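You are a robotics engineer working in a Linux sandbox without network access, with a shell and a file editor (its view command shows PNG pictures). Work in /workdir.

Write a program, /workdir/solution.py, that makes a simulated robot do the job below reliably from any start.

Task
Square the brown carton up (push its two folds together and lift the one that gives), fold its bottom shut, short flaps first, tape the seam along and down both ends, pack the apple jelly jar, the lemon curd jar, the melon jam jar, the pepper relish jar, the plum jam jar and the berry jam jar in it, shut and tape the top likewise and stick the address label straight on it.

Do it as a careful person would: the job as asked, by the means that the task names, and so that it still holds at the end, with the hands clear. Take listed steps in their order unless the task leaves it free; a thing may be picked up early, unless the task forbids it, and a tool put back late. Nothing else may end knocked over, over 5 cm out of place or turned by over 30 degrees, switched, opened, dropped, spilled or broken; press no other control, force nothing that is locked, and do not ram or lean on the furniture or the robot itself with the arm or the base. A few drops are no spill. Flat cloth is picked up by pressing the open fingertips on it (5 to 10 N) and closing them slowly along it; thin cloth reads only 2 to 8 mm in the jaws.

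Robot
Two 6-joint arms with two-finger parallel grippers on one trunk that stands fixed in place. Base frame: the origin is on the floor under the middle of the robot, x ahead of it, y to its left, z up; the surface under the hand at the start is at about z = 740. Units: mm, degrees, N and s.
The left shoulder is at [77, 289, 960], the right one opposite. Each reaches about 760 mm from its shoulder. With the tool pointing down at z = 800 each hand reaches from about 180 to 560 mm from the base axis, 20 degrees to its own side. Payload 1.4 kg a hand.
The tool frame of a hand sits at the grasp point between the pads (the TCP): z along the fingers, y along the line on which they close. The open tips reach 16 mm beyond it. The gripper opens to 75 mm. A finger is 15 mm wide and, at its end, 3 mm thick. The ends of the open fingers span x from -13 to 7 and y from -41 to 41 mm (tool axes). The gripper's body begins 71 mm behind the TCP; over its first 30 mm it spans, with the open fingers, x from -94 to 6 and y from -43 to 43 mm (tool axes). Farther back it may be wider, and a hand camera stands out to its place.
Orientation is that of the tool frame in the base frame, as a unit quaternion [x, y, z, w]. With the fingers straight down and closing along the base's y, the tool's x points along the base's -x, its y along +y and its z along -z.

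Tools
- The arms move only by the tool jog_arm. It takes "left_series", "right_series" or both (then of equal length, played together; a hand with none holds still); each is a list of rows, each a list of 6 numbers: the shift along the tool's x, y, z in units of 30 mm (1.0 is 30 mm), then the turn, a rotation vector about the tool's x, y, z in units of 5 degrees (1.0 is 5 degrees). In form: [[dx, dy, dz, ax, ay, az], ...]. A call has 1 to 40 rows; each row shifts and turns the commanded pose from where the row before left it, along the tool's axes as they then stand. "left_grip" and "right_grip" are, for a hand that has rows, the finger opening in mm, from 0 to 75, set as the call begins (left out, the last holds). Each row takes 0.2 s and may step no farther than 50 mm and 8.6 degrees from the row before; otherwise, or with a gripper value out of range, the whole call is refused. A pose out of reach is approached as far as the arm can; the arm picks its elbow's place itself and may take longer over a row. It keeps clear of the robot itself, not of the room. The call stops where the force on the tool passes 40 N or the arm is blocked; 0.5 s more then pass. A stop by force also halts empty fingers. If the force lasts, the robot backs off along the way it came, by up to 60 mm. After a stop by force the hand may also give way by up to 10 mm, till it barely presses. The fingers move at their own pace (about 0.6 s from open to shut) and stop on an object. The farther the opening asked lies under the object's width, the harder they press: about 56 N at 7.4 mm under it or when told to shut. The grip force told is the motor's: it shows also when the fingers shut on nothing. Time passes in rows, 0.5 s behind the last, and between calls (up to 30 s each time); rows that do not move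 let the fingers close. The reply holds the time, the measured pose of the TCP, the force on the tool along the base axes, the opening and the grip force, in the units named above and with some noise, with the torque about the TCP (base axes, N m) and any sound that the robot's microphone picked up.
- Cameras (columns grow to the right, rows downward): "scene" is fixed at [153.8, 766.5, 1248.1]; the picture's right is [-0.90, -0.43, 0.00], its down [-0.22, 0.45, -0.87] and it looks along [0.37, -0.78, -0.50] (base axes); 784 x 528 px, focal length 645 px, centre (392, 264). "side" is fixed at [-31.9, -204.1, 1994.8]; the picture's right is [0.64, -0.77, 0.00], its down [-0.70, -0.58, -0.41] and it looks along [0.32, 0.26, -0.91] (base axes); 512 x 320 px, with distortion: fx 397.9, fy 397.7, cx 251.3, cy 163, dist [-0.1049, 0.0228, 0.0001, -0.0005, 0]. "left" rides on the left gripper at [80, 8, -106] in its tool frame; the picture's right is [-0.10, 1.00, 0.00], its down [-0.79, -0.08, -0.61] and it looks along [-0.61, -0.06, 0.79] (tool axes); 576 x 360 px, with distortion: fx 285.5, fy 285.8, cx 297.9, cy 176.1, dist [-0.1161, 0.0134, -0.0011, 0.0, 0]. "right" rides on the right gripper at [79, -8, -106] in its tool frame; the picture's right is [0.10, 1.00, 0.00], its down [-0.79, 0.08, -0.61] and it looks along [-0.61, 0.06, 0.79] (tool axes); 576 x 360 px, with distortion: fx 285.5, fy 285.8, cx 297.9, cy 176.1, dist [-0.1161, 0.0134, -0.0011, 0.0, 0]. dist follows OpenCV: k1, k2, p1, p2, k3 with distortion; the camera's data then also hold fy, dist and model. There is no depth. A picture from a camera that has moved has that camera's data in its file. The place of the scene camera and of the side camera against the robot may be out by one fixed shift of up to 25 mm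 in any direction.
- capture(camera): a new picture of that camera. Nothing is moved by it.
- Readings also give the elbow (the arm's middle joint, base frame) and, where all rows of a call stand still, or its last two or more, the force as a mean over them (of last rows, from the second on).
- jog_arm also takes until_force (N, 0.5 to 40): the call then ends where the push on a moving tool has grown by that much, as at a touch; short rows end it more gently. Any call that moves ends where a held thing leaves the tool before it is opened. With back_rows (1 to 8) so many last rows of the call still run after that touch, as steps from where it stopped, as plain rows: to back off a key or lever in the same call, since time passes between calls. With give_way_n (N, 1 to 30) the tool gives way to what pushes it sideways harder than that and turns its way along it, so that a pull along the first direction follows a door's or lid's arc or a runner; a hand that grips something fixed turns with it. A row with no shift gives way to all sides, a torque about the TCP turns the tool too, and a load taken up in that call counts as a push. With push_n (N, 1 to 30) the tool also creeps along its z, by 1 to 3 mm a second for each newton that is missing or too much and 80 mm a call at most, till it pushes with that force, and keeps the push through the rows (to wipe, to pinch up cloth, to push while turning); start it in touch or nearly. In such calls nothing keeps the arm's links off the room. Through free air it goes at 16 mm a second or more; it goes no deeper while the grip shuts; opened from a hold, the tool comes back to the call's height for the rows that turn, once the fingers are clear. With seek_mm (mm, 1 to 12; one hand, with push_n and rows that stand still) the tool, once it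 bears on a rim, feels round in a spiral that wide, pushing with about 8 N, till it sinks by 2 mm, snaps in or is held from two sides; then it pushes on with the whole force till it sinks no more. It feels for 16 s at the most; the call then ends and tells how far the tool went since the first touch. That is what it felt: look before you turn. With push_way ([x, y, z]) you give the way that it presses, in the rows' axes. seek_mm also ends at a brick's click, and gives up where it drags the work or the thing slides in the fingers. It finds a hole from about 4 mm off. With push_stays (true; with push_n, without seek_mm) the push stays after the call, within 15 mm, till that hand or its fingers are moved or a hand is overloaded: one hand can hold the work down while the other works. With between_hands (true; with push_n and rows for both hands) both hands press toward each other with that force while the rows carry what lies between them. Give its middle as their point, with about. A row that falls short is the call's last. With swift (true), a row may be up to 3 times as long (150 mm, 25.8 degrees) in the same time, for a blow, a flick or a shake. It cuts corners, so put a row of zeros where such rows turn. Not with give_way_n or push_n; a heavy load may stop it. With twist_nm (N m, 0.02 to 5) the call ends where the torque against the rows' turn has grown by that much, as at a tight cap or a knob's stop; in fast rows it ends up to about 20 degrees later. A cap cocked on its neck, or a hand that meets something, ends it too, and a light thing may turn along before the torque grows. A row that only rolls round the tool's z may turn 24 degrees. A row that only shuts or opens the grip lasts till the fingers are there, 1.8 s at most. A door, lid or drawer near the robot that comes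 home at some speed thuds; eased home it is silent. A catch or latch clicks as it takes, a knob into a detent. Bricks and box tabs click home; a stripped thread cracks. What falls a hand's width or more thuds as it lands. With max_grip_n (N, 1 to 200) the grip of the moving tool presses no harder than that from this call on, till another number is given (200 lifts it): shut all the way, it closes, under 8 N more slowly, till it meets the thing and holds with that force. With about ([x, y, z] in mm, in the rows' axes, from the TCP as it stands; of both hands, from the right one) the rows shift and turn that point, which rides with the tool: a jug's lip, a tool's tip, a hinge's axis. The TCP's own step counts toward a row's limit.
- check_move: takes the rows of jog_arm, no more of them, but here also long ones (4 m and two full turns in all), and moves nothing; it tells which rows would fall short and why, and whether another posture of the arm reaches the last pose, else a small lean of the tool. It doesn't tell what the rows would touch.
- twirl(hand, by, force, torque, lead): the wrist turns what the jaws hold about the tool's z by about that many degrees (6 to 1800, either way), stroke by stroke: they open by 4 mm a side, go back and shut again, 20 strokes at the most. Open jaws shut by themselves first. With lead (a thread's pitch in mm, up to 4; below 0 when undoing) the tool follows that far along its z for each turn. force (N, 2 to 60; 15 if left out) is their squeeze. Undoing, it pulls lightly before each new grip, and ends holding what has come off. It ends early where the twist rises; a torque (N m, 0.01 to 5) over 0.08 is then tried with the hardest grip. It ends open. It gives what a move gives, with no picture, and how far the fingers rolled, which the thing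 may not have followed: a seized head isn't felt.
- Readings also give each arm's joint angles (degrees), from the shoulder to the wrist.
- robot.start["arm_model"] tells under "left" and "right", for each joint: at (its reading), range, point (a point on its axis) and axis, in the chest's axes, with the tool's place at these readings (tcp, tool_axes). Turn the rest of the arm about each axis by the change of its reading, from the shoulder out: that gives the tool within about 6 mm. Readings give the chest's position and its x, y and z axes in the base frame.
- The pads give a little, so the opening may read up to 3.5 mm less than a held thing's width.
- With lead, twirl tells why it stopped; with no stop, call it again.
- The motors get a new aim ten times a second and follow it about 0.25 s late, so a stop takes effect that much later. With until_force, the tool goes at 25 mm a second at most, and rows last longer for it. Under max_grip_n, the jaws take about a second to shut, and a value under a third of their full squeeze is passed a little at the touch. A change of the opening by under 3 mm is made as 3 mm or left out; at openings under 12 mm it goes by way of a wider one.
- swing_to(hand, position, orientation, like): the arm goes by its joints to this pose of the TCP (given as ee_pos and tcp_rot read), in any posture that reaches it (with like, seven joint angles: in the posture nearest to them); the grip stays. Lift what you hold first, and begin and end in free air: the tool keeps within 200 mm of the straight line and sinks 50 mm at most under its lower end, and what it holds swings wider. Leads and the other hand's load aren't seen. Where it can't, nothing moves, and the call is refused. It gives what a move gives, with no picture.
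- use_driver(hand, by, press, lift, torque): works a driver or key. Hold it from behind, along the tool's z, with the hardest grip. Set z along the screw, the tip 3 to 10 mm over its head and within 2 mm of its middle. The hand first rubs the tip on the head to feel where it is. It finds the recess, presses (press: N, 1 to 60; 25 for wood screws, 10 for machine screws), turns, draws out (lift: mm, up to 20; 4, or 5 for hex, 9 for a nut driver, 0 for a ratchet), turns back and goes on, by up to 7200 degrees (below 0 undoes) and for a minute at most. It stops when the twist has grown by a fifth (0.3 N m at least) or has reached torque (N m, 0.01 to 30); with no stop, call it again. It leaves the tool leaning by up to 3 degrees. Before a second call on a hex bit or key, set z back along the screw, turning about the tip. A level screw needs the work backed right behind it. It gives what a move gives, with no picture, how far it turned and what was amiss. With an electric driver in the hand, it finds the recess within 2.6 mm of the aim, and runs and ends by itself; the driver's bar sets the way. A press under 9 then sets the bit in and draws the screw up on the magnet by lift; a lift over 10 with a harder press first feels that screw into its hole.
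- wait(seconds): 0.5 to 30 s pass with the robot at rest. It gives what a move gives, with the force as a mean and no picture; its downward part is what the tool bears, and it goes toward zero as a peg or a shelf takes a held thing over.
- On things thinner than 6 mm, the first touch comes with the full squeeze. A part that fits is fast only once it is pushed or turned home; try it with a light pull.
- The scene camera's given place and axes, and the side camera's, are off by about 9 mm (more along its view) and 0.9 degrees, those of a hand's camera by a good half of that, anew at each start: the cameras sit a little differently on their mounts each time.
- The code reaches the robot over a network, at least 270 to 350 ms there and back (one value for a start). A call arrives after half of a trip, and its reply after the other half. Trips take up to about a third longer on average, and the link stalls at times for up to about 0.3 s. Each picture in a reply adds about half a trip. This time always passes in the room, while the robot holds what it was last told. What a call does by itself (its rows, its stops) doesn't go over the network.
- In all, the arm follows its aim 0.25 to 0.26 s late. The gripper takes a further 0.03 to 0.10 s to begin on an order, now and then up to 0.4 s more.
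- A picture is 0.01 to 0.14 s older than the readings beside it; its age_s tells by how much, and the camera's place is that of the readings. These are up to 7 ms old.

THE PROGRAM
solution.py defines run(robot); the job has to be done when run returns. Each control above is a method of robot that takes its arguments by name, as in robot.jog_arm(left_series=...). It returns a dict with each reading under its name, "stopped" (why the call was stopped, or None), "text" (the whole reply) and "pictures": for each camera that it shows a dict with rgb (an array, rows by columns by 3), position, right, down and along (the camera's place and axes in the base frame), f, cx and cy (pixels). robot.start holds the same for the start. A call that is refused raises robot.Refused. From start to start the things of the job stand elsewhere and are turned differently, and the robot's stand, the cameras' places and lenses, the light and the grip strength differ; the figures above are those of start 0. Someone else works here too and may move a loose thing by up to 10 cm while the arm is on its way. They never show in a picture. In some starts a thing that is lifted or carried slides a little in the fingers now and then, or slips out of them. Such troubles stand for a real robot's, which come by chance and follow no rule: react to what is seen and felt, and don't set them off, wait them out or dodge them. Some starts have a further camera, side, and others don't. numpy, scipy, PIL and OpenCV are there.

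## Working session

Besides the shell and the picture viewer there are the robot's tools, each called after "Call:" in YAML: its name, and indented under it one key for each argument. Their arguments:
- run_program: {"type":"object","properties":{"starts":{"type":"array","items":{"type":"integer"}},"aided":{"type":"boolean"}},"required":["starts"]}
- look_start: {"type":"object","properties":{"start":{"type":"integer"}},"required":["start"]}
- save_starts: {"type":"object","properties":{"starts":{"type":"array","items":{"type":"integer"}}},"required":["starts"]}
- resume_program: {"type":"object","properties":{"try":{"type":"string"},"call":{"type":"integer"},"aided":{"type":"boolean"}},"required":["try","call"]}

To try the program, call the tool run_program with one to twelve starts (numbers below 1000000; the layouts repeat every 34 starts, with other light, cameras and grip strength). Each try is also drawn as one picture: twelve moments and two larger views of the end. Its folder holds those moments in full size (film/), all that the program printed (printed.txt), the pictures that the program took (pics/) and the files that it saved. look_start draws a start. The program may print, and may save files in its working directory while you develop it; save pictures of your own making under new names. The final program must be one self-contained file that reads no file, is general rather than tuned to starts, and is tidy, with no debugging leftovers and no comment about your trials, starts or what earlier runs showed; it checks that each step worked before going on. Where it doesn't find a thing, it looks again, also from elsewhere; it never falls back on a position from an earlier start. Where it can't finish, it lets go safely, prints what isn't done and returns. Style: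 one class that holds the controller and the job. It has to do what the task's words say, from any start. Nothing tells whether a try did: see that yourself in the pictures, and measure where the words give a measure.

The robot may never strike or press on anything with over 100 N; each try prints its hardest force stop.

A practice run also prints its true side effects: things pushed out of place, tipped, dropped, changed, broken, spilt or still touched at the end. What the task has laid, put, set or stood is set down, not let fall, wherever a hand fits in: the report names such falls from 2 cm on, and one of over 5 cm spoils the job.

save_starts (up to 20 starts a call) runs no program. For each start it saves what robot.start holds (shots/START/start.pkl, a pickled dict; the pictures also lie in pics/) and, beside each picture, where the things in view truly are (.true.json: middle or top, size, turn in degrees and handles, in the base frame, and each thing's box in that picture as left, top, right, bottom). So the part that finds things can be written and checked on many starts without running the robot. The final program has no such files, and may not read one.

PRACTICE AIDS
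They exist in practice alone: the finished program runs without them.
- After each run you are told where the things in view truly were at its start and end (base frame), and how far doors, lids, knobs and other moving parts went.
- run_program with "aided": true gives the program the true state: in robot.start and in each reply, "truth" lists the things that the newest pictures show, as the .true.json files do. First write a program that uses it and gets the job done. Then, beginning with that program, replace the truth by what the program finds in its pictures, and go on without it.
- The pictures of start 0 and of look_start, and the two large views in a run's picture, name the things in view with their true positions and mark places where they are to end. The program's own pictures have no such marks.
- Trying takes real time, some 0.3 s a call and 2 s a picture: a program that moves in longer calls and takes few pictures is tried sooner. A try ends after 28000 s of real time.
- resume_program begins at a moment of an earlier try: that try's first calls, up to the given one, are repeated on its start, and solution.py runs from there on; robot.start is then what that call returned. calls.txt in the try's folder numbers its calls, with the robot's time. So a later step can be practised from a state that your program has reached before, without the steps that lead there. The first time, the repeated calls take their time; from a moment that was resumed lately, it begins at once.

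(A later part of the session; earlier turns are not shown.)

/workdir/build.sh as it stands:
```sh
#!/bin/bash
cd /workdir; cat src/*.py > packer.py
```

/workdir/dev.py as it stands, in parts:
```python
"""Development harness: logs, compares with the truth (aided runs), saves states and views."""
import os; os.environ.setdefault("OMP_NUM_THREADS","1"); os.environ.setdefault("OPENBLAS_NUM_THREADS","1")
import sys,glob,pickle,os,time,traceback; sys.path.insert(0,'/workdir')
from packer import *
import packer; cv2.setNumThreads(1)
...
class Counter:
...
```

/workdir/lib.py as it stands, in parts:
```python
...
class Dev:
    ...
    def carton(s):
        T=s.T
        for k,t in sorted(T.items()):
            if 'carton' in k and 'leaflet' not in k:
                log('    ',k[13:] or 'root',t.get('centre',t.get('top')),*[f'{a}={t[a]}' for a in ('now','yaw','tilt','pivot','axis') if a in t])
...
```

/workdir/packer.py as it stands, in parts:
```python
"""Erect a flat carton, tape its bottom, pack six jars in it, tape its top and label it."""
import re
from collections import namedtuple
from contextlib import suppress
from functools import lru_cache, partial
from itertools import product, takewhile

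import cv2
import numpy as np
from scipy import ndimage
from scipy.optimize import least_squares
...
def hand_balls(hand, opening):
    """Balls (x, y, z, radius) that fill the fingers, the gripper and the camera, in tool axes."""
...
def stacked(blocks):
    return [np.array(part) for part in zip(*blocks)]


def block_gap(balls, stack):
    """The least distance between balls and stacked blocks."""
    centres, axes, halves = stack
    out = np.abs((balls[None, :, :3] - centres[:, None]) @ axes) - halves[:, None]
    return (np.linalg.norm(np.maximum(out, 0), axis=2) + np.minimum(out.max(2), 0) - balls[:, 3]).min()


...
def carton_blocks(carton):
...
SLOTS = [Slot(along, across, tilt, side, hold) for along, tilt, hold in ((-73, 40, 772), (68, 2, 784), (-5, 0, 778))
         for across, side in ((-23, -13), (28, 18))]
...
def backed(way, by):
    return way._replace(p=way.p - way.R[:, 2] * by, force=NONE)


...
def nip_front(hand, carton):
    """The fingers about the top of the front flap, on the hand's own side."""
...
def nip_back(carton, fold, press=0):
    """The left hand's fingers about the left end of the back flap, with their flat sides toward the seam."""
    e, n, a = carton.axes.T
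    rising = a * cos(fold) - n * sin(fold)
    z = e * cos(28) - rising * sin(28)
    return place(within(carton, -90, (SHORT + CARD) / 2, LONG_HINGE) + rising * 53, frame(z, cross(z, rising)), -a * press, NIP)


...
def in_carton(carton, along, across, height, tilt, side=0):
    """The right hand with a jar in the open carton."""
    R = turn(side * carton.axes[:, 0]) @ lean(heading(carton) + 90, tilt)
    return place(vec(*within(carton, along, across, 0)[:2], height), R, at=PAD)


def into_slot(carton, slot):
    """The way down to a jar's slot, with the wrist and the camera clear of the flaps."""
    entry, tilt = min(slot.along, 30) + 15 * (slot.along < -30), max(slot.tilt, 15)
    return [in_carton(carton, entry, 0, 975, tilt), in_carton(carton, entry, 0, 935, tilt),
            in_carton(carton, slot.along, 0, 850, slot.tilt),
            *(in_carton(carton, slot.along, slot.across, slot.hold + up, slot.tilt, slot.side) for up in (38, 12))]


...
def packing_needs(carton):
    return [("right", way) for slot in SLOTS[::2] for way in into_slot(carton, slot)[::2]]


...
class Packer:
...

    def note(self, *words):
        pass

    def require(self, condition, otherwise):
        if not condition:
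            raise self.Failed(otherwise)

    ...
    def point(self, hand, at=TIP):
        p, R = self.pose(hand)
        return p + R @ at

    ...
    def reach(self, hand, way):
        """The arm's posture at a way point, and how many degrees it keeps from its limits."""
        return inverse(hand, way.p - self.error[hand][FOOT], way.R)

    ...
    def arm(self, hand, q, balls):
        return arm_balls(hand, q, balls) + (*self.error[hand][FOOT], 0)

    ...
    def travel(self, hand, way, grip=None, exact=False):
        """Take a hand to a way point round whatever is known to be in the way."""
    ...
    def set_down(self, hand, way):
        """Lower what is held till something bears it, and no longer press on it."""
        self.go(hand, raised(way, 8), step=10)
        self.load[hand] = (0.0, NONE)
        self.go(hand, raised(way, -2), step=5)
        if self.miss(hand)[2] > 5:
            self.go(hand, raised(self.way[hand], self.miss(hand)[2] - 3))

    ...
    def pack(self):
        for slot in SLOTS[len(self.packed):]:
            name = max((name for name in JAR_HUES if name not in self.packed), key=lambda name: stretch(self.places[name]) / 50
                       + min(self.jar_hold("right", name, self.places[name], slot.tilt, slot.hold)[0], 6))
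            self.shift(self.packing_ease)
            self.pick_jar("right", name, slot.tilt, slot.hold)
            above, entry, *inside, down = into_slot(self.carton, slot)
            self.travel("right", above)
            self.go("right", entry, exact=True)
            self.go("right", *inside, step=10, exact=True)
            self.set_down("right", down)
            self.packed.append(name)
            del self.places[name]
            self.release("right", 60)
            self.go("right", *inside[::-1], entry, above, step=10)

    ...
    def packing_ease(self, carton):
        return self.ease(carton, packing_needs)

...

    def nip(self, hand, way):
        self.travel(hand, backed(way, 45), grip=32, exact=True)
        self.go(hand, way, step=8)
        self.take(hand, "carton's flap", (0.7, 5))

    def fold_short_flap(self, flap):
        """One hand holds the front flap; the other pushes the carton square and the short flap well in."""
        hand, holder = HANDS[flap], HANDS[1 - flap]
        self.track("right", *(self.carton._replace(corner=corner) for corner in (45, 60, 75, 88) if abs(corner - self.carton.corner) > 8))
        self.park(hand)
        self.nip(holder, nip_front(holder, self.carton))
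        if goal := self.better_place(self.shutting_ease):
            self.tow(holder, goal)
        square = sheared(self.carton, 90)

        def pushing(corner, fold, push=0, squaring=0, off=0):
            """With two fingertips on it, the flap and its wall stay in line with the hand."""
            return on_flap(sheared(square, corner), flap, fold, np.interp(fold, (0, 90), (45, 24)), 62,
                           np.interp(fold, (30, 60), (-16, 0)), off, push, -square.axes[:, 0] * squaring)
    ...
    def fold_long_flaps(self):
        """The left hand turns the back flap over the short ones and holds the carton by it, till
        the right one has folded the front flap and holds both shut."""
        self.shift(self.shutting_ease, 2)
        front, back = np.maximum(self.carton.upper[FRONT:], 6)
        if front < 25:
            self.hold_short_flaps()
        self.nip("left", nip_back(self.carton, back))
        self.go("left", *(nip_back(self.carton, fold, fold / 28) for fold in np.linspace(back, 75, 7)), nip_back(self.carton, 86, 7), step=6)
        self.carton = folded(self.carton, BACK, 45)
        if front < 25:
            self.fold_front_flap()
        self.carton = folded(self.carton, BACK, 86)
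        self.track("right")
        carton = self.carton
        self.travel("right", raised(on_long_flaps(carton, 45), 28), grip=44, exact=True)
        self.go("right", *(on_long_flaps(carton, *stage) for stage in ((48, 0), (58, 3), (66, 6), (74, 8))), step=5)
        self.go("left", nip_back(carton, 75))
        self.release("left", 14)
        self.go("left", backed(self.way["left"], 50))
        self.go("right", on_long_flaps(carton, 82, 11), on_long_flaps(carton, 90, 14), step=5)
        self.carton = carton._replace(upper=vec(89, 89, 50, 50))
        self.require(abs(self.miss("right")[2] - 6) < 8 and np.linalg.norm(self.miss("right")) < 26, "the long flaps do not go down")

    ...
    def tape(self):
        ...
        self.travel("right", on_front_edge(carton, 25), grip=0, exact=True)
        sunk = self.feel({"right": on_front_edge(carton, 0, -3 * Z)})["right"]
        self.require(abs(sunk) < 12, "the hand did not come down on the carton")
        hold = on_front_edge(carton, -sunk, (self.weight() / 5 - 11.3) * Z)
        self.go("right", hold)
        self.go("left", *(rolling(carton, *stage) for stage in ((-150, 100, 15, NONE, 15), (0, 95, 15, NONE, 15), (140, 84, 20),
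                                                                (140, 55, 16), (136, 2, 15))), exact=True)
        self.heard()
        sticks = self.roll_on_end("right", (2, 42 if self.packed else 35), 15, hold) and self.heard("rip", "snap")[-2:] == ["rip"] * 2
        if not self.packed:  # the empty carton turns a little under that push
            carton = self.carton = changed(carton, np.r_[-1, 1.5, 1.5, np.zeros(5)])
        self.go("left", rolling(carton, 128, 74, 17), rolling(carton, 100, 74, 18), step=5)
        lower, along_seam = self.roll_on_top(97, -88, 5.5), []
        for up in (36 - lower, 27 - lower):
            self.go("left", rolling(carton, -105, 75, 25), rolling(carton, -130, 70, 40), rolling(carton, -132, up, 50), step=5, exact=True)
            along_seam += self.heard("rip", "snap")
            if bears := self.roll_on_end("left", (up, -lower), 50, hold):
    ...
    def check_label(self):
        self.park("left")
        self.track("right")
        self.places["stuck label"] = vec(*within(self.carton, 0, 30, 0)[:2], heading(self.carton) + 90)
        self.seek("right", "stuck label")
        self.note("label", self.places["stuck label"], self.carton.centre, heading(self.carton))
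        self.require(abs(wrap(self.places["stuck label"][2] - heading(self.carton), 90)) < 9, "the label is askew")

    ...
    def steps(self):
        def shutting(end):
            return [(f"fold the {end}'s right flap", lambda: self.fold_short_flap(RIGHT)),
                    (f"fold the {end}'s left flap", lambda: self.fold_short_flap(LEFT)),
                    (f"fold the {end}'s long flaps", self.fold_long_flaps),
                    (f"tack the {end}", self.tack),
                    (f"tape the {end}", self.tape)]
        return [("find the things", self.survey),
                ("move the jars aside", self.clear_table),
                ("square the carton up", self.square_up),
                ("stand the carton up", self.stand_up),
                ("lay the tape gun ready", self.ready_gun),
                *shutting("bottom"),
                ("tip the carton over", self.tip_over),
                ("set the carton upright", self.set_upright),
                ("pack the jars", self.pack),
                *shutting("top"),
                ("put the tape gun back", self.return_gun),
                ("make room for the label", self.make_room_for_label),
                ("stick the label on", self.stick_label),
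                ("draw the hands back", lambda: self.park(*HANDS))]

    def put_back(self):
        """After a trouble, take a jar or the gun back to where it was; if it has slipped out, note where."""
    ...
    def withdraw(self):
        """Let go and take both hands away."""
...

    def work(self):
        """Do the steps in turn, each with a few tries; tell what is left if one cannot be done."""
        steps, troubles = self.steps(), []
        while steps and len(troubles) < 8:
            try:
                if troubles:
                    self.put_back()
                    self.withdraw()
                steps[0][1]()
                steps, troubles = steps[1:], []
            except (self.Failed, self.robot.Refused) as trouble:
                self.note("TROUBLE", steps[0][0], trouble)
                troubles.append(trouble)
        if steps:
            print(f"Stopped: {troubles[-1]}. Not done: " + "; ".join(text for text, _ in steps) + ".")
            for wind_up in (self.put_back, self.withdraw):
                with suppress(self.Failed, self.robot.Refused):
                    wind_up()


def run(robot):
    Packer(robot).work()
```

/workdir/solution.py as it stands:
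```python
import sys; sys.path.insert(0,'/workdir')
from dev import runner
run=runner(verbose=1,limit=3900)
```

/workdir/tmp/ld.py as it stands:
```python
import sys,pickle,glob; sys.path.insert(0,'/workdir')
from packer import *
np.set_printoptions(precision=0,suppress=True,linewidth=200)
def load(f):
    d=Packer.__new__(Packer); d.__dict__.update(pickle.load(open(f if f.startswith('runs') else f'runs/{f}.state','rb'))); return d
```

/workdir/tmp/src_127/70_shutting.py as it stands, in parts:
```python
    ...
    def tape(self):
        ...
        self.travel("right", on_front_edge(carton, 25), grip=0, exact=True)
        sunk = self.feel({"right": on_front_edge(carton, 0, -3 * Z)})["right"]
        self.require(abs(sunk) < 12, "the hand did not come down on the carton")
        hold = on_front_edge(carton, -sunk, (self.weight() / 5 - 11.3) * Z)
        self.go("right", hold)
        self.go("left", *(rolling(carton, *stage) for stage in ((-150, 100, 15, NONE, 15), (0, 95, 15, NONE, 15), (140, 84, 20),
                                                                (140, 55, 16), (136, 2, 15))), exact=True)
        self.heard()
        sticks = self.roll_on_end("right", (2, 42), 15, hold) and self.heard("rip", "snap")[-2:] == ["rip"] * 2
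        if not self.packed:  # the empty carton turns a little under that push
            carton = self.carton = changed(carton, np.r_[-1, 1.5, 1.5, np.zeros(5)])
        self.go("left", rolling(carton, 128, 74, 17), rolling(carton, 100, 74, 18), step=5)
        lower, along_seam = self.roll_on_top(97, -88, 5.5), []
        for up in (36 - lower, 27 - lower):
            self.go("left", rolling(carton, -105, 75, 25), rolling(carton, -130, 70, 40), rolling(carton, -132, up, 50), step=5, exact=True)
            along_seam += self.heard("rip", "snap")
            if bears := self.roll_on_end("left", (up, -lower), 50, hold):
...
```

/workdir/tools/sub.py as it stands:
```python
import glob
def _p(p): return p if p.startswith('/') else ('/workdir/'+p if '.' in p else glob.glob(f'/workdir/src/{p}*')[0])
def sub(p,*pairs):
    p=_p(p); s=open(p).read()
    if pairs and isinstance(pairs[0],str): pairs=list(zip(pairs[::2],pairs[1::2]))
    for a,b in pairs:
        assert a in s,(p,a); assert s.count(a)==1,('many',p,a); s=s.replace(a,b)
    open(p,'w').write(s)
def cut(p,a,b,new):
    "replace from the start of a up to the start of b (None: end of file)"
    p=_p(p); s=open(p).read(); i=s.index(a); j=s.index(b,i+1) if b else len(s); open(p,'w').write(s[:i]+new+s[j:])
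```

```bash
cd /workdir && python - <<'E'
import sys,re; sys.path.insert(0,'tools')
from sub import *
sub('70','(2, 42 if self.packed else 35), 15','(2, 42), 15')
sub('70','''    def nip(self, hand, way):
        self.travel(hand, backed(way, 45), grip=32, exact=True)''','''    def nip(self, hand, way, opening):
        self.travel(hand, backed(way, 45), grip=opening, exact=True)''')
sub('70','self.nip(holder, nip_front(holder, self.carton))','self.nip(holder, nip_front(holder, self.carton), 32)')
sub('70','front, back = np.maximum(self.carton.upper[FRONT:], 6)','front, back = np.maximum(self.carton.upper[FRONT:] + 2, -4)')
sub('70','self.nip("left", nip_back(self.carton, back))','self.nip("left", nip_back(self.carton, back), 42)')
sub('39','''    """The way down to a jar's slot, with the wrist and the camera clear of the flaps."""''','''    """The way down to a jar's slot, with the wrist and the camera clear of the flaps, and the jar of its neighbours."""''')
sub('39','in_carton(carton, slot.along, 0, 850, slot.tilt),','in_carton(carton, slot.along, 0, slot.hold + 78, slot.tilt),')
sub('39','slot.side) for up in (38, 12))]','slot.side) for up in (62, 38, 12))]')
sub('39','for way in into_slot(carton, slot)[::2]]','for k, way in enumerate(into_slot(carton, slot)) if k in (0, 2, 5)]')
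sub('60','''            self.set_down("right", down)
''','''            self.set_down("right", down)
            self.require(self.point("right", PAD)[2] < slot.hold + 50, f"the {name} does not go down into its place")
''')
E
grep -n "self.nip(" src/*.py; cat src/62_placing*.py src/65_opening*.py src/75_turning*.py; python -m pyflakes --version
```

```text
src/62_placing.py:62:                self.nip(hand, nip_front(hand, carton))
src/70_shutting.py:14:        self.nip(holder, nip_front(holder, self.carton), 32)
src/70_shutting.py:85:        self.nip("left", nip_back(self.carton, back), 42)

    # ------------------------------------------------------------ the carton's place

    def ease(self, carton, needs):
        """How well the hands reach the way points that are needed with the carton in that place."""
        return 1.5 * min(self.reach(hand, way)[1] for hand, way in needs(sheared(carton, 90)))

    def shutting_ease(self, carton):
        square = sheared(carton, 90)
        taping = [self.arm(hand, self.reach(hand, way)[0], hand_balls(hand, 0))
                  for hand, way in zip(HANDS, (rolling(square, 140, 55, 16), on_front_edge(square, 0)))]
        return min(self.ease(carton, shutting_needs), gap(*taping) - 35)

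    def packing_ease(self, carton):
        return self.ease(carton, packing_needs)

    def worth(self, carton, ease):
        """How good a place is for the carton, by its footing, its room, the hands' ease and its turn."""
        footing = sheared(carton, 90).centre[0] - self.places["table edge"][0] - (40 if carton.lower[0] else 72)
        room = self.room_for(carton_blocks(carton), ["carton"])
        return min(footing, room, ease(carton), 18) - 4 * max(abs(heading(carton)) - 3, 0)

    def best_place(self, carton, ease):
        """The best place nearby; one counts the more if the places beside it are good too."""
        start = vec(*carton.centre[:2], heading(carton))
        grid = range(355, 466, 10), range(-70, 201, 15), (-1.5, 1)
        places = [changed(carton, np.r_[at - start, np.zeros(5)]) for at in vec(*product(*grid))]
        worths = np.reshape([self.worth(other, ease) for other in places], [*map(len, grid)])
        worths = 0.6 * worths + 0.4 * ndimage.minimum_filter(worths, (1, 3, 3))
        return places[np.argmax(worths.ravel() - [np.linalg.norm(other.centre - carton.centre) / 15 for other in places])]

    def better_place(self, ease, enough=9):
        """Where the carton ought to go, or None if it stands well enough."""
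        worth = self.worth(self.carton, ease)
        if worth > enough:
            return None
        best = self.best_place(self.carton, ease)
        apart = np.linalg.norm(best.centre - self.carton.centre) + 2 * abs(heading(best) - heading(self.carton))
        return best if self.worth(best, ease) > worth + 6 and apart > 13 else None

    def weight(self):
        return 1.5 + JAR_WEIGHT * len(self.packed)

    def tow(self, hand, goal):
        """Draw the carton by the front flap, which the hand holds, till it stands like another."""
        way = nip_front(hand, goal)
        pull = unit(way.p - self.way[hand].p + 0.1 * Z) * (1, 1, 0) * self.weight() / 4
        self.go(hand, raised(self.way[hand], 3), raised(way, 3)._replace(force=pull), way, step=8, exact=True)
        self.carton = goal

    def shift(self, ease, enough=9):
        """Look at the squared carton, and bring it to a better place unless it stands well enough."""
        for attempt in range(4):
            self.park("left")
            self.track("right")
            carton, goal = self.carton, self.better_place(ease, enough - 2 * attempt)
            if not goal:
                return
            if carton.axes[2, 2] > 0.9 and carton.upper[FRONT] < 20:
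                hand = HANDS[int(carton.centre[1] < 0)]
                self.park(OTHER[hand])
                self.nip(hand, nip_front(hand, carton))
                self.tow(hand, goal)
                self.release(hand, 32)
                self.go(hand, backed(self.way[hand], 50))
            else:
                start, end = (vec(*c.centre[:2], heading(c)) for c in (carton, goal))
                top = carton.centre[2] + np.abs(carton.axes[2]) @ (0, SHORT / 2 + CARD, LONG_HINGE + 2)
                reached = self.slide("carton", stepped([start, end]), top, 160, self.weight())
                self.carton = changed(carton, np.r_[reached - start, np.zeros(5)])
        raise self.Failed("the carton does not go to its place")

    # ------------------------------------------------------------ opening the carton

    def flat_room(self, flat, more=0):
        """How far the flat carton, made that much longer, keeps from other things and from tipping off the table."""
        blocks = [standing(flat, flat[2], (2 * (LONG_HINGE + FLAP), LONG + SHORT + more, 13))]
        return min(self.room_for(blocks, ["flat"]), flat[0] - self.places["table edge"][0] - 60)

    def turning_room(self, flat):
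        """How good a place is to turn the flat carton any way; the nearer the better."""
        return min(self.flat_room(vec(*flat[:2], yaw)) for yaw in (-55, -35, 35, 55)) - flat[0] / 20

    def opening_room(self, flat):
        """How much room both hands have to open the flat carton in a place and to stand it up."""
        lying = opened(flat)
        room = min(self.flat_room(flat, 10), self.room_for(carton_blocks(lying), ["flat"]))
        if room > -5:
            steps = [{hand: at_fold(hand, flat, -12, 0) for hand in HANDS}, *(opening_ways(flat, corner) for corner in (23, 60, 94))]
            nip = nip_upper(lying, nip_bend(lying))
            room = min(room, self.room("right", 40, ["flat", "table"])(nip, backed(nip, 35)) + 6,
                       *(self.room(hand, AT_FOLD[hand][2], ["flat", "table"])(*(ways[hand] for ways in steps)) for hand in HANDS))
            return min(room, 20) - np.sum(((flat - (460, 70, 0)) / (32, 65, 9)) ** 2)
        return room - 40

    def best_spot(self, merit):
        return max(vec(*product(range(380, 511, 10), range(-80, 241, 15), (0, -10, -20))), key=merit)

    def flat_path(self, goal):
        """Places through which the flat carton may slide to a goal, keeping as clear of things as it can."""
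        start = self.places["flat"] * (1, 1, 0) + Z * wrap(self.places["flat"][2])
        low, high = np.minimum(start, goal), np.maximum(start, goal)
        places = vec(start, goal, *product(np.arange(low[0] - 60, high[0] + 21, 20), np.arange(low[1] - 80, high[1] + 81, 20),
                                           np.linspace(low[2], high[2], 2 + int((high[2] - low[2]) / 7))))
        crowding = 1 + ((CLEAR - vec(*map(self.flat_room, places))) / 8) ** 3
        apart = cdist(places * (1, 1, 3), places * (1, 1, 3))
        before = dijkstra((apart < 48) * (apart + 2) * (crowding[:, None] + crowding), indices=1, return_predecessors=True)[1]
        path = [0]
        while path[-1] != 1:
            path.append(before[path[-1]])
        return stepped(places[path])

    def slide_flat(self, merit):
        """Slide the flat carton till its place is nearly as good as any."""
        goal = self.best_spot(merit)
        for attempt in range(9):
            self.park("right")
            self.seek("left", "flat")
            if merit(self.places["flat"]) > merit(goal) - 5 - attempt:
                return
            self.places["flat"] = self.slide("flat", self.flat_path(goal), TABLE + 13, 210, self.weight())
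        raise self.Failed("the flat carton does not go to its place")

    def square_up(self):
        """Push the folds together and lift the right one, which gives."""
        self.slide_flat(self.opening_room)
        flat = self.places["flat"]
        for hand in HANDS:
            self.travel(hand, at_fold(hand, flat, -12, 50), grip=AT_FOLD[hand][2])
        self.move({hand: [at_fold(hand, flat, -10, 12)] for hand in HANDS}, step=12)
        self.settle(*HANDS)
        sunk = self.feel({hand: at_fold(hand, flat, -8, 0, press=3) for hand in HANDS})
        self.require(max(map(abs, sunk.values())) < 8, "the fingers did not come down beside the carton")
        inward = {"left": 12, "right": -8}
        self.move({hand: [at_fold(hand, flat, inward[hand], -sunk[hand], 0, squeeze, 3 - SIDE[hand]) for squeeze in (0, 3, 6)]
                   for hand in HANDS}, step=3, rest=2)
        felt = {hand: (inward[hand] - SIDE[hand] * rz(flat[2])[:, 1] @ self.miss(hand), -sunk[hand]) for hand in HANDS}
        self.require(abs(felt["left"][0] + felt["right"][0]) < 9, "the fingers did not meet the carton's folds")

        def span():
            return self.point("left", self.way["left"].at) - self.point("right", self.way["right"].at)

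        def follow(*stages):
            """Take both hands through pairs of corner angle and squeeze; gives how far apart they end."""
            steps = [opening_ways(flat, corner, squeeze, felt) for corner, squeeze in stages]
            self.move({hand: [ways[hand] for ways in steps] for hand in HANDS}, step=5, rest=2)
            return np.linalg.norm(span())
        shut = np.linalg.norm(span())
        slipped = follow((0, 7), (10, 8), (23, 9)) < shut - 30
        if slipped or not any(follow((23, squeeze)) < shut - 3 for squeeze in (12, 15, 18, 21, 23.5, 26)):
            follow((23, 9), (10, 7), (0, 4), (0, 0))
            raise self.Failed("a finger slipped off the carton's fold" if slipped else "the carton's fold does not give")
        stages = (35, 6), (50, 4), (58, 3), (70, 3), (80, 3)
        follow(*(stage for stage in stages if SHORT * sin(stage[0]) > -span()[2]), (94, 3))
        away = {"right": ((0, -45, -5), (0, -110, -25), (0, -150, -25), (0, -150, 60)), "left": (NONE, NONE, (0, 14, 12), (0, 25, 90))}
        self.move({hand: [self.shifted(hand, rz(flat[2]) @ by) for by in away[hand]] for hand in HANDS}, step=5)
        del self.places["flat"]
        self.carton = opened(flat)

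    def swing_up(self, goal, first):
        """How the lying carton, held by its flap and tipped that far at first, goes upright and to a goal, step by step."""
        lying, room = self.carton, self.room("right", 0, ["carton", "table"])
        point = lying.axes.T @ (nip_upper(lying).p - lying.centre)
        start, end = within(lying, *point), within(goal, *point)

        def steps(nearer, aside, delay):
            spot = vec(end[0] - nearer, end[1] + aside * (start[1] - end[1]))
            swing = [tipped(lying, first + (90 - first) * t, point, spot - (0, (spot[1] - start[1]) * (1 - t ** delay)), t)
                     for t in np.linspace(0, 1, 7)]
            carry = [goal._replace(centre=centre) for centre in np.linspace(swing[-1].centre, goal.centre, 4)[1:]]
            return [swing[0], *(lifted(carton, 12) for carton in swing[1:] + carry)]

        def merit(path):
            hand = room(*map(nip_upper, path))
            return min(hand, 12) + 3 * min(hand, 3) + 2 * min(self.room_for(carton_blocks(carton), ["carton"]) for carton in path[1:-1])
        return max((steps(*choice) for choice in product((0, 30, 60), (0, 0.3, 0.6, 1), (0, 1.5))), key=merit)

    def stand_up(self):
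        """Take the opened carton by a flap and stand it on its top flaps."""
        if not self.carton:
            self.square_up()
        self.park("left")
        goal = self.best_place(upright(400, -10), self.shutting_ease)
        self.track("right", *(resting(sheared(self.carton, corner)) for corner in (30, 58)), sheared(goal, 50))
        if self.carton.axes[2, 2] > 0.9:
            return
        if self.carton.corner < 15:
            self.places["flat"], self.carton = vec(*self.carton.centre[:2], heading(self.carton)), None
            raise self.Failed("the carton is still flat")
        lying, goal, bend = self.carton, sheared(goal, self.carton.corner), nip_bend(self.carton)
        start, path = nip_upper(lying, bend), self.swing_up(goal, bend - 8)
        self.travel("right", backed(start, 35), grip=44, exact=True)
        self.go("right", start, step=8)
        self.go("right", raised(start, 1.4 * (bend - 15)), grip=16, step=8)
        self.take("right", "carton", (0.7, 12))
        self.go("right", *(nip_upper(carton, give) for carton, give in zip(path, [8, 6, 4, 2] + [0] * 6)), step=12)
        self.go("right", raised(nip_upper(goal), -4), step=5)
        self.release("right", 30)
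        self.carton = goal
        self.go("right", backed(nip_upper(goal), 20), backed(nip_upper(goal, -8), 50))
        self.track("right", lying)
        self.require(self.carton.axes[2, 2] > 0.9, "the carton does not stand")

    # ------------------------------------------------------------ turning the carton over

    def clasps(self, grip_point, goal, roll):
        """The carton, lifted by a point of its ends and tipped a quarter turn away from the robot
        onto a place, step by step; with each step the pivot, the azimuth and the hands' roll."""
        steps = []
        for t, up in [(0, 0), *((t, 12) for t in np.linspace(0, 1, 11)), (1, -3)]:
            between = tipped(self.carton, 90 * t, grip_point, goal, min(2 * t, 1))
            steps.append((between, within(between, *grip_point) + Z * up, heading(between), roll - 90 * t))
        return steps

    def quarter_turn(self, grip_point, wanted):
        """Tip the carton between both hands, and put it down near a place."""
        rooms = {hand: self.room(hand, 50, ["carton", "table"]) for hand in HANDS}
        edge = self.places["table edge"][0]

        def merit(goal, steps):
            hands = min(rooms[hand](*(clasp(hand, *steps[k][1:], off) for k, off in ((0, 16), (4, 0), (8, 0), (-1, 16))))
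                        for hand in HANDS)
            space = min(self.room_for(carton_blocks(carton), ["carton"]) for carton, *_ in steps[3::2])
            footing = steps[-1][0].centre[0] - edge - 45
            return min(hands, 15) + 3 * min(hands, 2) + min(space, 24) + 2 * min(space, footing, 12) - np.linalg.norm(goal - wanted) / 8
        self.shift(lambda carton: 2 * max(self.ease(carton, lambda carton: [
            (hand, clasp(hand, within(carton, *grip_point), heading(carton), roll, off)) for hand in HANDS for off in (0, 16)])
            for roll in ROLLS), 6)
        plans = [(goal, self.clasps(grip_point, goal, roll))
                 for goal, roll in product(vec(*product(range(340, 461, 20), (-20, 0, 20))), ROLLS)]
        steps = max(plans, key=lambda plan: merit(*plan))[1]
        for hand in HANDS:
            self.travel(hand, clasp(hand, *steps[0][1:], 16), grip=50)
        self.settle(*HANDS)
        self.move({hand: [clasp(hand, *steps[0][1:], 5), clasp(hand, *steps[0][1:], 1, 8)] for hand in HANDS}, step=4)
        self.move({hand: [clasp(hand, *step[1:], 1, 8) for step in steps[1:]] for hand in HANDS}, step=8, swing=3)
        self.carton = steps[-1][0]
        self.move({hand: [clasp(hand, *steps[-1][1:], off) for off in (4, 16)] for hand in HANDS}, step=8)

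    def tip_over(self):
        self.quarter_turn(vec(0, -15, 0), (410, 0))

    def set_upright(self):
        self.quarter_turn(vec(0, 0, -22), self.best_place(upright(410, -20, lower=90), self.packing_ease).centre[:2])
        self.carton = upright(*self.carton.centre[:2], lower=90)

    # ------------------------------------------------------------ the label

    def label_ways(self, label):
        """The way to pinch the label's free end, with the hand as level as the arm allows, and to peel it off."""
        edge = vec(*label[:2], LABEL_HEIGHT) - rz(label[2]) @ X * LABEL_SIZE[0] / 2
        for level in (19, 16, 13, 10, 7):
            ways = [level_hand(edge + rz(label[2]) @ vec(forth, 0, up), label[2], 58 + share * level) for forth, up, share in
                    ((-45, 55, 0.2), (-18, 5, 1), (15, 5, 1), (12, 10, 1), (2, 15, 0.9), (-20, 24, 0.6), (-40, 42, 0.3), (-50, 78, 0), (-50, 118, 0))]
            if min(self.reach("right", way)[1] for way in ways[1:4]) > 6:
                break
        return ways

    def make_room_for_label(self):
        self.park("left")
        self.seek("right", "label")
        hand = np.vstack([self.arm("right", self.reach("right", way)[0], hand_balls("right", 36))
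                          for way in self.label_ways(self.places["label"])])
        self.shift(lambda carton: min(block_gap(hand, stacked(carton_blocks(carton))), self.ease(carton, label_needs)))

    def peel_label(self):
        self.approach("right", "label", lambda label: self.label_ways(label)[0], 56)
        _, before, pinch, *peel = self.label_ways(self.places["label"])
        self.go("right", before, grip=36, exact=True)
        self.go("right", pinch, step=6, exact=True)
        self.grip("right", 0, max_grip_n=5)
        self.take("right", "address label", (-1, 1.5), balls=[0, 0, 60, 45])
        self.go("right", *peel, step=5)

    def stick_label(self):
        """Lay the label along the back flap; the left hand presses it down while the right one slides out."""
        carton = self.carton
        self.peel_label()
        lay, press = partial(laying, carton), partial(on_label, carton)
        self.travel("right", lay(20, 100), exact=True)
        self.go("right", lay(20, 70), exact=True)
        self.go("right", lay(20, 58), lay(26, 45), lay(34, 25), lay(37, 8), step=5)
        self.carried["right"] = np.zeros((0, 4))
        self.travel("left", press(-40, 30), grip=0, exact=True)
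        self.go("left", press(-40, 0, 4), press(-40, 0, 8), step=5)
        self.go("left", press(-40, 15), press(-8, 25), press(-8, 0, 4), press(-8, 0, 9), step=5)
        self.release("right", 10)
        self.go("right", *(lay(*stage) for stage in ((50, 10), (65, 10), (80, 12), (100, 20), (130, 40))), step=4)
        self.go("left", press(-8, 25), press(38, 25), press(38, 0, 4), press(38, 0, 8), step=5)
        self.go("left", press(38, 25), press(-60, 70), step=8)
        self.check_label()

    def check_label(self):
        self.park("left")
        self.track("right")
        self.places["stuck label"] = vec(*within(self.carton, 0, 30, 0)[:2], heading(self.carton) + 90)
        self.seek("right", "stuck label")
        self.note("label", self.places["stuck label"], self.carton.centre, heading(self.carton))
        self.require(abs(wrap(self.places["stuck label"][2] - heading(self.carton), 90)) < 9, "the label is askew")
python3.13: No module named pyflakes
```

```bash
cd /workdir && python - <<'E'
import sys,re; sys.path.insert(0,'tools')
from sub import *
sub('70','def nip(self, hand, way, opening):','def nip(self, hand, way, opening=32):')
sub('70','self.nip(holder, nip_front(holder, self.carton), 32)','self.nip(holder, nip_front(holder, self.carton))')
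sub('39','for k, way in enumerate(into_slot(carton, slot)) if k in (0, 2, 5)]','for way in into_slot(carton, slot)]')
sub('75','''        self.check_label()

''','''
''')
sub('80','''                ("draw the hands back"''','''                ("see that the label is straight", self.check_label),
                ("draw the hands back"''')
cut('80','    def work(self):','def run(robot):','''    def work(self):
        """Do the steps in turn, each with a few tries; tell what is left if one cannot be done."""
        steps, tries = self.steps(), 0
        troubles = self.Failed, self.robot.Refused, ValueError, LookupError  # the last two: a search came up empty
        while steps and tries < 8:
            text, step = steps[0]
            try:
                if tries:
                    self.put_back()
                    self.withdraw()
                step()
                steps, tries = steps[1:], 0
            except troubles as trouble:
                self.note("TROUBLE", text, trouble)
                tries += 1
                print(f"At {self.reading['clock']:.0f} s, try {tries} to {text} failed: {trouble}.")
        if not steps:
            print("The carton is packed, taped and labelled.")
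            return
        for wind_up in (self.put_back, self.withdraw):
            with suppress(*troubles):
                wind_up()
        print("Not done: " + "; ".join(text for text, _ in steps) + ".")


''')
E
tail -32 src/80_job*.py
cat > tools/final.py <<'E'
import glob,re,ast,collections
t=''.join(open(f).read() for f in sorted(glob.glob('/workdir/src/*.py')))
t=t.replace('''    def note(self, *words):
        pass

''','')
t=re.sub(r'\n +self\.note\(.*','',t)
open('/workdir/solution.py','w').write(t)
tree=ast.parse(t)
uses=collections.Counter([n.id for n in ast.walk(tree) if isinstance(n,ast.Name) and isinstance(n.ctx,ast.Load)]+[n.attr for n in ast.walk(tree) if isinstance(n,ast.Attribute) and isinstance(n.ctx,ast.Load)])
defs=[n.name for n in ast.walk(tree) if isinstance(n,(ast.FunctionDef,ast.ClassDef))]+[n.id for n in ast.walk(tree) if isinstance(n,ast.Name) and isinstance(n.ctx,ast.Store)]+[n.attr for n in ast.walk(tree) if isinstance(n,ast.Attribute) and isinstance(n.ctx,ast.Store)]+[a.asname or a.name for n in ast.walk(tree) if isinstance(n,(ast.Import,ast.ImportFrom)) for a in n.names]
print('unused',sorted({d for d in defs if not uses[d]}))
for f in ast.walk(tree):
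    if isinstance(f,ast.FunctionDef):
        loads={n.id for n in ast.walk(f) if isinstance(n,ast.Name) and isinstance(n.ctx,ast.Load)}
        un={n.id for n in ast.walk(f) if isinstance(n,ast.Name) and isinstance(n.ctx,ast.Store)}|{a.arg for a in f.args.args}
        un-=loads|{'_','self'}
        if un: print(f.name,un)
print(len(t.split('\n')),'lines; longest',max(map(len,t.split('\n'))), re.findall(r'.*(?:note\(|open\(|truth|pickle|start \d).*',t))
E
python tools/final.py; python -c "import solution"; cat src/20_model*.py src/30_shapes*.py
```

```text
                    self.go(hand, self.way[hand], *ways, step=10)
                if np.linalg.norm(self.miss(hand)) > 20:
                    self.anchor(hand)
        self.park(*HANDS)

    def work(self):
        """Do the steps in turn, each with a few tries; tell what is left if one cannot be done."""
        steps, tries = self.steps(), 0
        troubles = self.Failed, self.robot.Refused, ValueError, LookupError  # the last two: a search came up empty
        while steps and tries < 8:
            text, step = steps[0]
            try:
                if tries:
                    self.put_back()
                    self.withdraw()
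                step()
                steps, tries = steps[1:], 0
            except troubles as trouble:
                self.note("TROUBLE", text, trouble)
                tries += 1
                print(f"At {self.reading['clock']:.0f} s, try {tries} to {text} failed: {trouble}.")
        if not steps:
            print("The carton is packed, taped and labelled.")
            return
        for wind_up in (self.put_back, self.withdraw):
            with suppress(*troubles):
                wind_up()
        print("Not done: " + "; ".join(text for text, _ in steps) + ".")


def run(robot):
    Packer(robot).work()
unused ['_', '__init__', 'least_squares', 'run']
2314 lines; longest 150 []


def droop(hand, q, effort):
    """How far the links stand from their motors under their weight and the torques that they exert."""
    weight = weight_torques(hand, q)
    return SAG * weight - FLEX * effort + LASH * np.tanh((weight - effort) / 0.05)


# What a start leaves unknown about an arm: its joints' zeros, the place and the tilt of its foot,
# and the place and the turn of its camera.
OFFSET, FOOT, TILT, MOUNT = slice(0, 6), slice(6, 9), slice(9, 12), slice(12, 18)
ARM_SPREAD = np.r_[1.2, 1.5, 1.5, 2.5, 1.7, 2.2, [6.0] * 3, 0.4, 0.4, 0, [5.0] * 3, [0.5] * 3]
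SCENE_SPREAD = vec(15, 15, 15, 0.8, 0.8, 0.8)
# The edges that outline the tip of an open finger in its hand's camera, in tool axes.
FINGER_EDGES = vec([[5, 37.5, 16.2], [-4, 37.5, 15.6]], [[-4, 37.5, 15.6], [-11, 37.5, 8.8]],
                   [[6.2, 40.5, 13.5], [6.2, 44.7, -8.5]])
FINGERS = np.array([FINGER_EDGES * (1, -1, 1), FINGER_EDGES])


def true_pose(hand, q, error):
    (p, R), tilt = forward(hand, q + error[OFFSET]), turn(error[TILT])
    return shoulder(hand) + error[FOOT] + tilt @ (p - shoulder(hand)), tilt @ R


def true_inverse(hand, p, R, error):
    tilt = turn(error[TILT])
    q = inverse(hand, shoulder(hand) + tilt.T @ (p - shoulder(hand) - error[FOOT]), tilt.T @ R)[0]
    return q - error[OFFSET]


# ---------------------------------------------------------------- shapes, to keep clear of things

Block = namedtuple("Block", "centre axes half")
TABLE = 740.0
CLEAR = 25.0
ROBOT_BODY = [Block(vec(0, 0, 795), np.eye(3), vec(172, 430, 60)), Block(vec(-50, 0, 1200), np.eye(3), vec(70, 70, 400))]
ROBOT_BODY += [Block(shoulder(hand) - 40 * Z, np.eye(3), vec(50, 50, 80)) for hand in HANDS]
TABLE_TOP = Block(vec(500, 0, TABLE - 500), np.eye(3), vec(2000, 2000, 500))


def hand_balls(hand, opening):
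    """Balls (x, y, z, radius) that fill the fingers, the gripper and the camera, in tool axes."""
    finger = [(-3, 1, 9, 8), (-5, 3, -8, 10), (-7, 5, -28, 13), (-28, 6, -38, 12), (-8, 8, -48, 14),
              (-50, 8, -54, 13), (-10, 24, -68, 16), (-44, 22, -68, 16), (-78, 22, -68, 16)]
    balls = [(x, s * (opening / 2 + y), z, r) for x, y, z, r in finger for s in (-1, 1)]
    balls += [(x, y, -87, 21) for x in (-14, -44, -74) for y in (-24, 24)]
    side = 8 * SIDE[hand]
    return np.array(balls + [(-44, 0, -120, 32), (-44, 0, -160, 34), (12, side, -135, 14),
                             (45, side, -128, 12), (80, side, -115, 22)], float)


def moved(balls, p, R):
    return np.column_stack([p + balls[:, :3] @ R.T, balls[:, 3]])


def arm_balls(hand, q, balls):
    """The hand's balls and the arm's in the base frame."""
    p, R, points, axes = chain(hand, q)
    motor, ahead = SIDE[hand] * axes[4], unit(points[3] - points[2])
    elbow = points[2] + ahead * 35 + cross(ahead, axes[2]) * 45
    wrist = [points[4] + motor * 64, points[4] + motor * 20, (points[3] + points[4]) / 2]
    links = [*wrist, *np.linspace(points[3], elbow, 6), *np.linspace(points[2], points[1], 6)[:-1]]
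    return np.vstack([moved(balls, p, R), np.column_stack([links, [36, 33, 35, 48, 46, 45, 45, 47, 52, 46, 45, 45, 45, 45]])])


def gap(a, b):
    """The least distance between two sets of balls."""
    return (np.linalg.norm(a[:, None, :3] - b[:, :3], axis=2) - a[:, None, 3] - b[:, 3]).min()


def stacked(blocks):
    return [np.array(part) for part in zip(*blocks)]


def block_gap(balls, stack):
    """The least distance between balls and stacked blocks."""
    centres, axes, halves = stack
    out = np.abs((balls[None, :, :3] - centres[:, None]) @ axes) - halves[:, None]
    return (np.linalg.norm(np.maximum(out, 0), axis=2) + np.minimum(out.max(2), 0) - balls[:, 3]).min()


def hits(eye, points, blocks):
    """Which rays from an eye through points meet a block."""
    centres, axes, halves = stacked(blocks)
    start, along = (eye - centres)[:, None] @ axes, (points - eye) @ axes + 1e-9
    middle, half = -start / along, halves[:, None] / np.abs(along)
    return ((middle - half).max(2) < (middle + half).min(2)).any(0)


def standing(place_on_table, yaw, size):
    """A block that stands on the table."""
    return Block(vec(*place_on_table[:2], TABLE + size[2] / 2), rz(yaw), vec(*size) / 2)


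def route(start, goal, clearance, extra):
    """Joint waypoints of a short path between two postures that keeps CLEAR, or less near its
    ends where they have less. `extra` are postures worth passing through."""
    weights = vec(1, 1, 1, 0.5, 0.5, 0.3)
    ends = [(q, clearance(q) - 2) for q in (start, goal)]

    def free(q, need):
        return clearance(q) >= min(need, *(c + np.linalg.norm((q - end) * weights) for end, c in ends))

    def passable(a, b, need):
        count = 2 + int(np.linalg.norm((b - a) * weights) / 2)
        return all(free(a + (b - a) * t, need) for t in rng.permutation(np.linspace(0, 1, count + 1)[1:-1]))

    rng = np.random.default_rng(0)
    for need, samples in ((CLEAR, 0), (CLEAR, 80), (CLEAR / 2, 160), (3, 240)):
        drawn = [start + (goal - start) * np.clip(rng.uniform(-0.3, 1.3), 0, 1)
                 + rng.normal(size=6) * rng.uniform(3, 25) for _ in range(samples)]
        nodes = np.array([start, goal] + [q for q in np.clip(extra + drawn, LOW + (4, 4, 22, 4, 4, 4), HIGH - 4) if free(q, need)])
        cost = np.linalg.norm((nodes[:, None] - nodes) * weights, axis=2) + 5
        known = set()
        for _ in range(400):
            before = dijkstra(cost, indices=1, return_predecessors=True)[1]
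            if before[0] < 0:
                break
            path = [0]
            while path[-1] != 1:
                path.append(before[path[-1]])
            for a, b in zip(path, path[1:]):
                if (a, b) not in known and not passable(nodes[a], nodes[b], need):
                    cost[a, b] = cost[b, a] = 0
                    break
                known.add((a, b))
            else:
                return nodes[path]
    return None
```

```bash
cd /workdir && python - <<'E'
import sys,re; sys.path.insert(0,'tools')
from sub import *
sub('10','import re\n','import os\nimport re\n')
sub('10','''takewhile

import cv2''','''takewhile

os.environ.setdefault("OPENBLAS_NUM_THREADS", "1")  # the matrices here are too small to gain by threads

import cv2''')
E
./build.sh; python tools/final.py; python -c "import solution, dev"; head -20 solution.py; cp -r src tmp/src_129; cp solution.py tmp/solution_129.py
cat > tmp/chk.py <<'E'
import sys,glob; sys.path.insert(0,'/workdir'); sys.path.insert(0,'/workdir/tmp')
from ld import *
for f in sorted(glob.glob('/workdir/runs/128_start*/13.state'))[:5]:
    s=load(f[14:-6]); c=s.carton
    print(f[14:-6],c.centre,round(s.packing_ease(c),1),[[round(s.reach('right',w)[1]) for w in into_slot(c,slot)] for slot in SLOTS])
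    bl=stacked(carton_blocks(c))
    print('    ',[[round(block_gap(s.arm('right',s.reach('right',w)[0],hand_balls('right',60)),bl)) for w in into_slot(c,slot)] for slot in SLOTS])
E
python tmp/chk.py
```

```text
unused ['_', '__init__', 'run']
2317 lines; longest 150 []
"""Erect a flat carton, tape its bottom, pack six jars in it, tape its top and label it."""
import os
import re
from collections import namedtuple
from contextlib import suppress
from functools import lru_cache, partial
from itertools import product, takewhile

os.environ.setdefault("OPENBLAS_NUM_THREADS", "1")  # the matrices here are too small to gain by threads

import cv2
import numpy as np
from scipy import ndimage
from scipy.sparse.csgraph import dijkstra
from scipy.spatial.distance import cdist
from scipy.spatial.transform import Rotation

# ---------------------------------------------------------------- the robot (mm, degrees, N)

HANDS = ("left", "right")
128_start69/13 [378. -27. 794.] 21.1 [[30, 34, 38, 36, 37, 37], [30, 34, 38, 43, 44, 44], [16, 25, 32, 22, 26, 31], [16, 25, 32, 41, 42, 43], [14, 24, 23, 14, 18, 22], [14, 24, 23, 31, 32, 33]]
     [[57, 36, 4, -5, -4, -4], [57, 36, 4, -3, -3, -3], [55, 35, 6, -2, -2, -5], [55, 35, 6, 2, 1, 1], [55, 35, 4, -2, -2, -9], [55, 35, 4, 1, 1, 1]]
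128_start70/13 [373. -11. 794.] 20.3 [[29, 33, 37, 35, 35, 36], [29, 33, 37, 42, 43, 43], [17, 26, 32, 22, 27, 31], [17, 26, 32, 40, 41, 41], [15, 24, 22, 13, 17, 20], [15, 24, 22, 30, 31, 31]]
     [[56, 34, 3, -6, -5, -4], [56, 34, 3, -4, -3, -3], [54, 34, 5, -3, -3, -5], [54, 34, 5, 1, 0, 0], [54, 34, 3, -4, -3, -9], [54, 34, 3, 0, 0, 0]]
128_start72/13 [377. -12. 794.] 19.5 [[29, 33, 37, 35, 36, 36], [29, 33, 37, 42, 43, 43], [17, 26, 31, 22, 26, 31], [17, 26, 31, 40, 41, 41], [14, 24, 22, 12, 17, 20], [14, 24, 22, 29, 30, 31]]
     [[56, 31, 3, -3, -3, -4], [56, 31, 3, -5, -4, -3], [54, 34, 5, 0, 0, -5], [54, 34, 5, 0, -1, -2], [54, 34, 3, 0, -1, -9], [54, 34, 3, -2, -1, 0]]
128_start73/13 [397. -28. 794.] 17.3 [[28, 32, 36, 34, 34, 35], [28, 32, 36, 41, 42, 42], [15, 25, 31, 21, 25, 29], [15, 25, 31, 39, 40, 41], [13, 22, 21, 11, 15, 19], [13, 22, 21, 29, 30, 31]]
     [[56, 35, 4, -4, -4, -4], [56, 35, 4, -4, -3, -3], [55, 35, 6, -1, -1, -6], [55, 35, 6, 1, 0, 0], [55, 35, 4, -2, -1, -10], [55, 35, 4, 0, 0, 0]]
128_start75/13 [385. -29. 794.] 20.8 [[30, 33, 38, 35, 36, 37], [30, 33, 38, 43, 43, 44], [16, 25, 32, 22, 26, 31], [16, 25, 32, 40, 42, 42], [14, 24, 23, 13, 18, 22], [14, 24, 23, 31, 32, 33]]
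     [[54, 31, 0, -4, -4, -4], [54, 31, 0, -7, -6, -4], [52, 31, 3, 0, -1, -6], [52, 31, 3, -2, -4, -2], [52, 31, 0, -1, -1, -12], [52, 31, 0, -5, -3, -2]]
```

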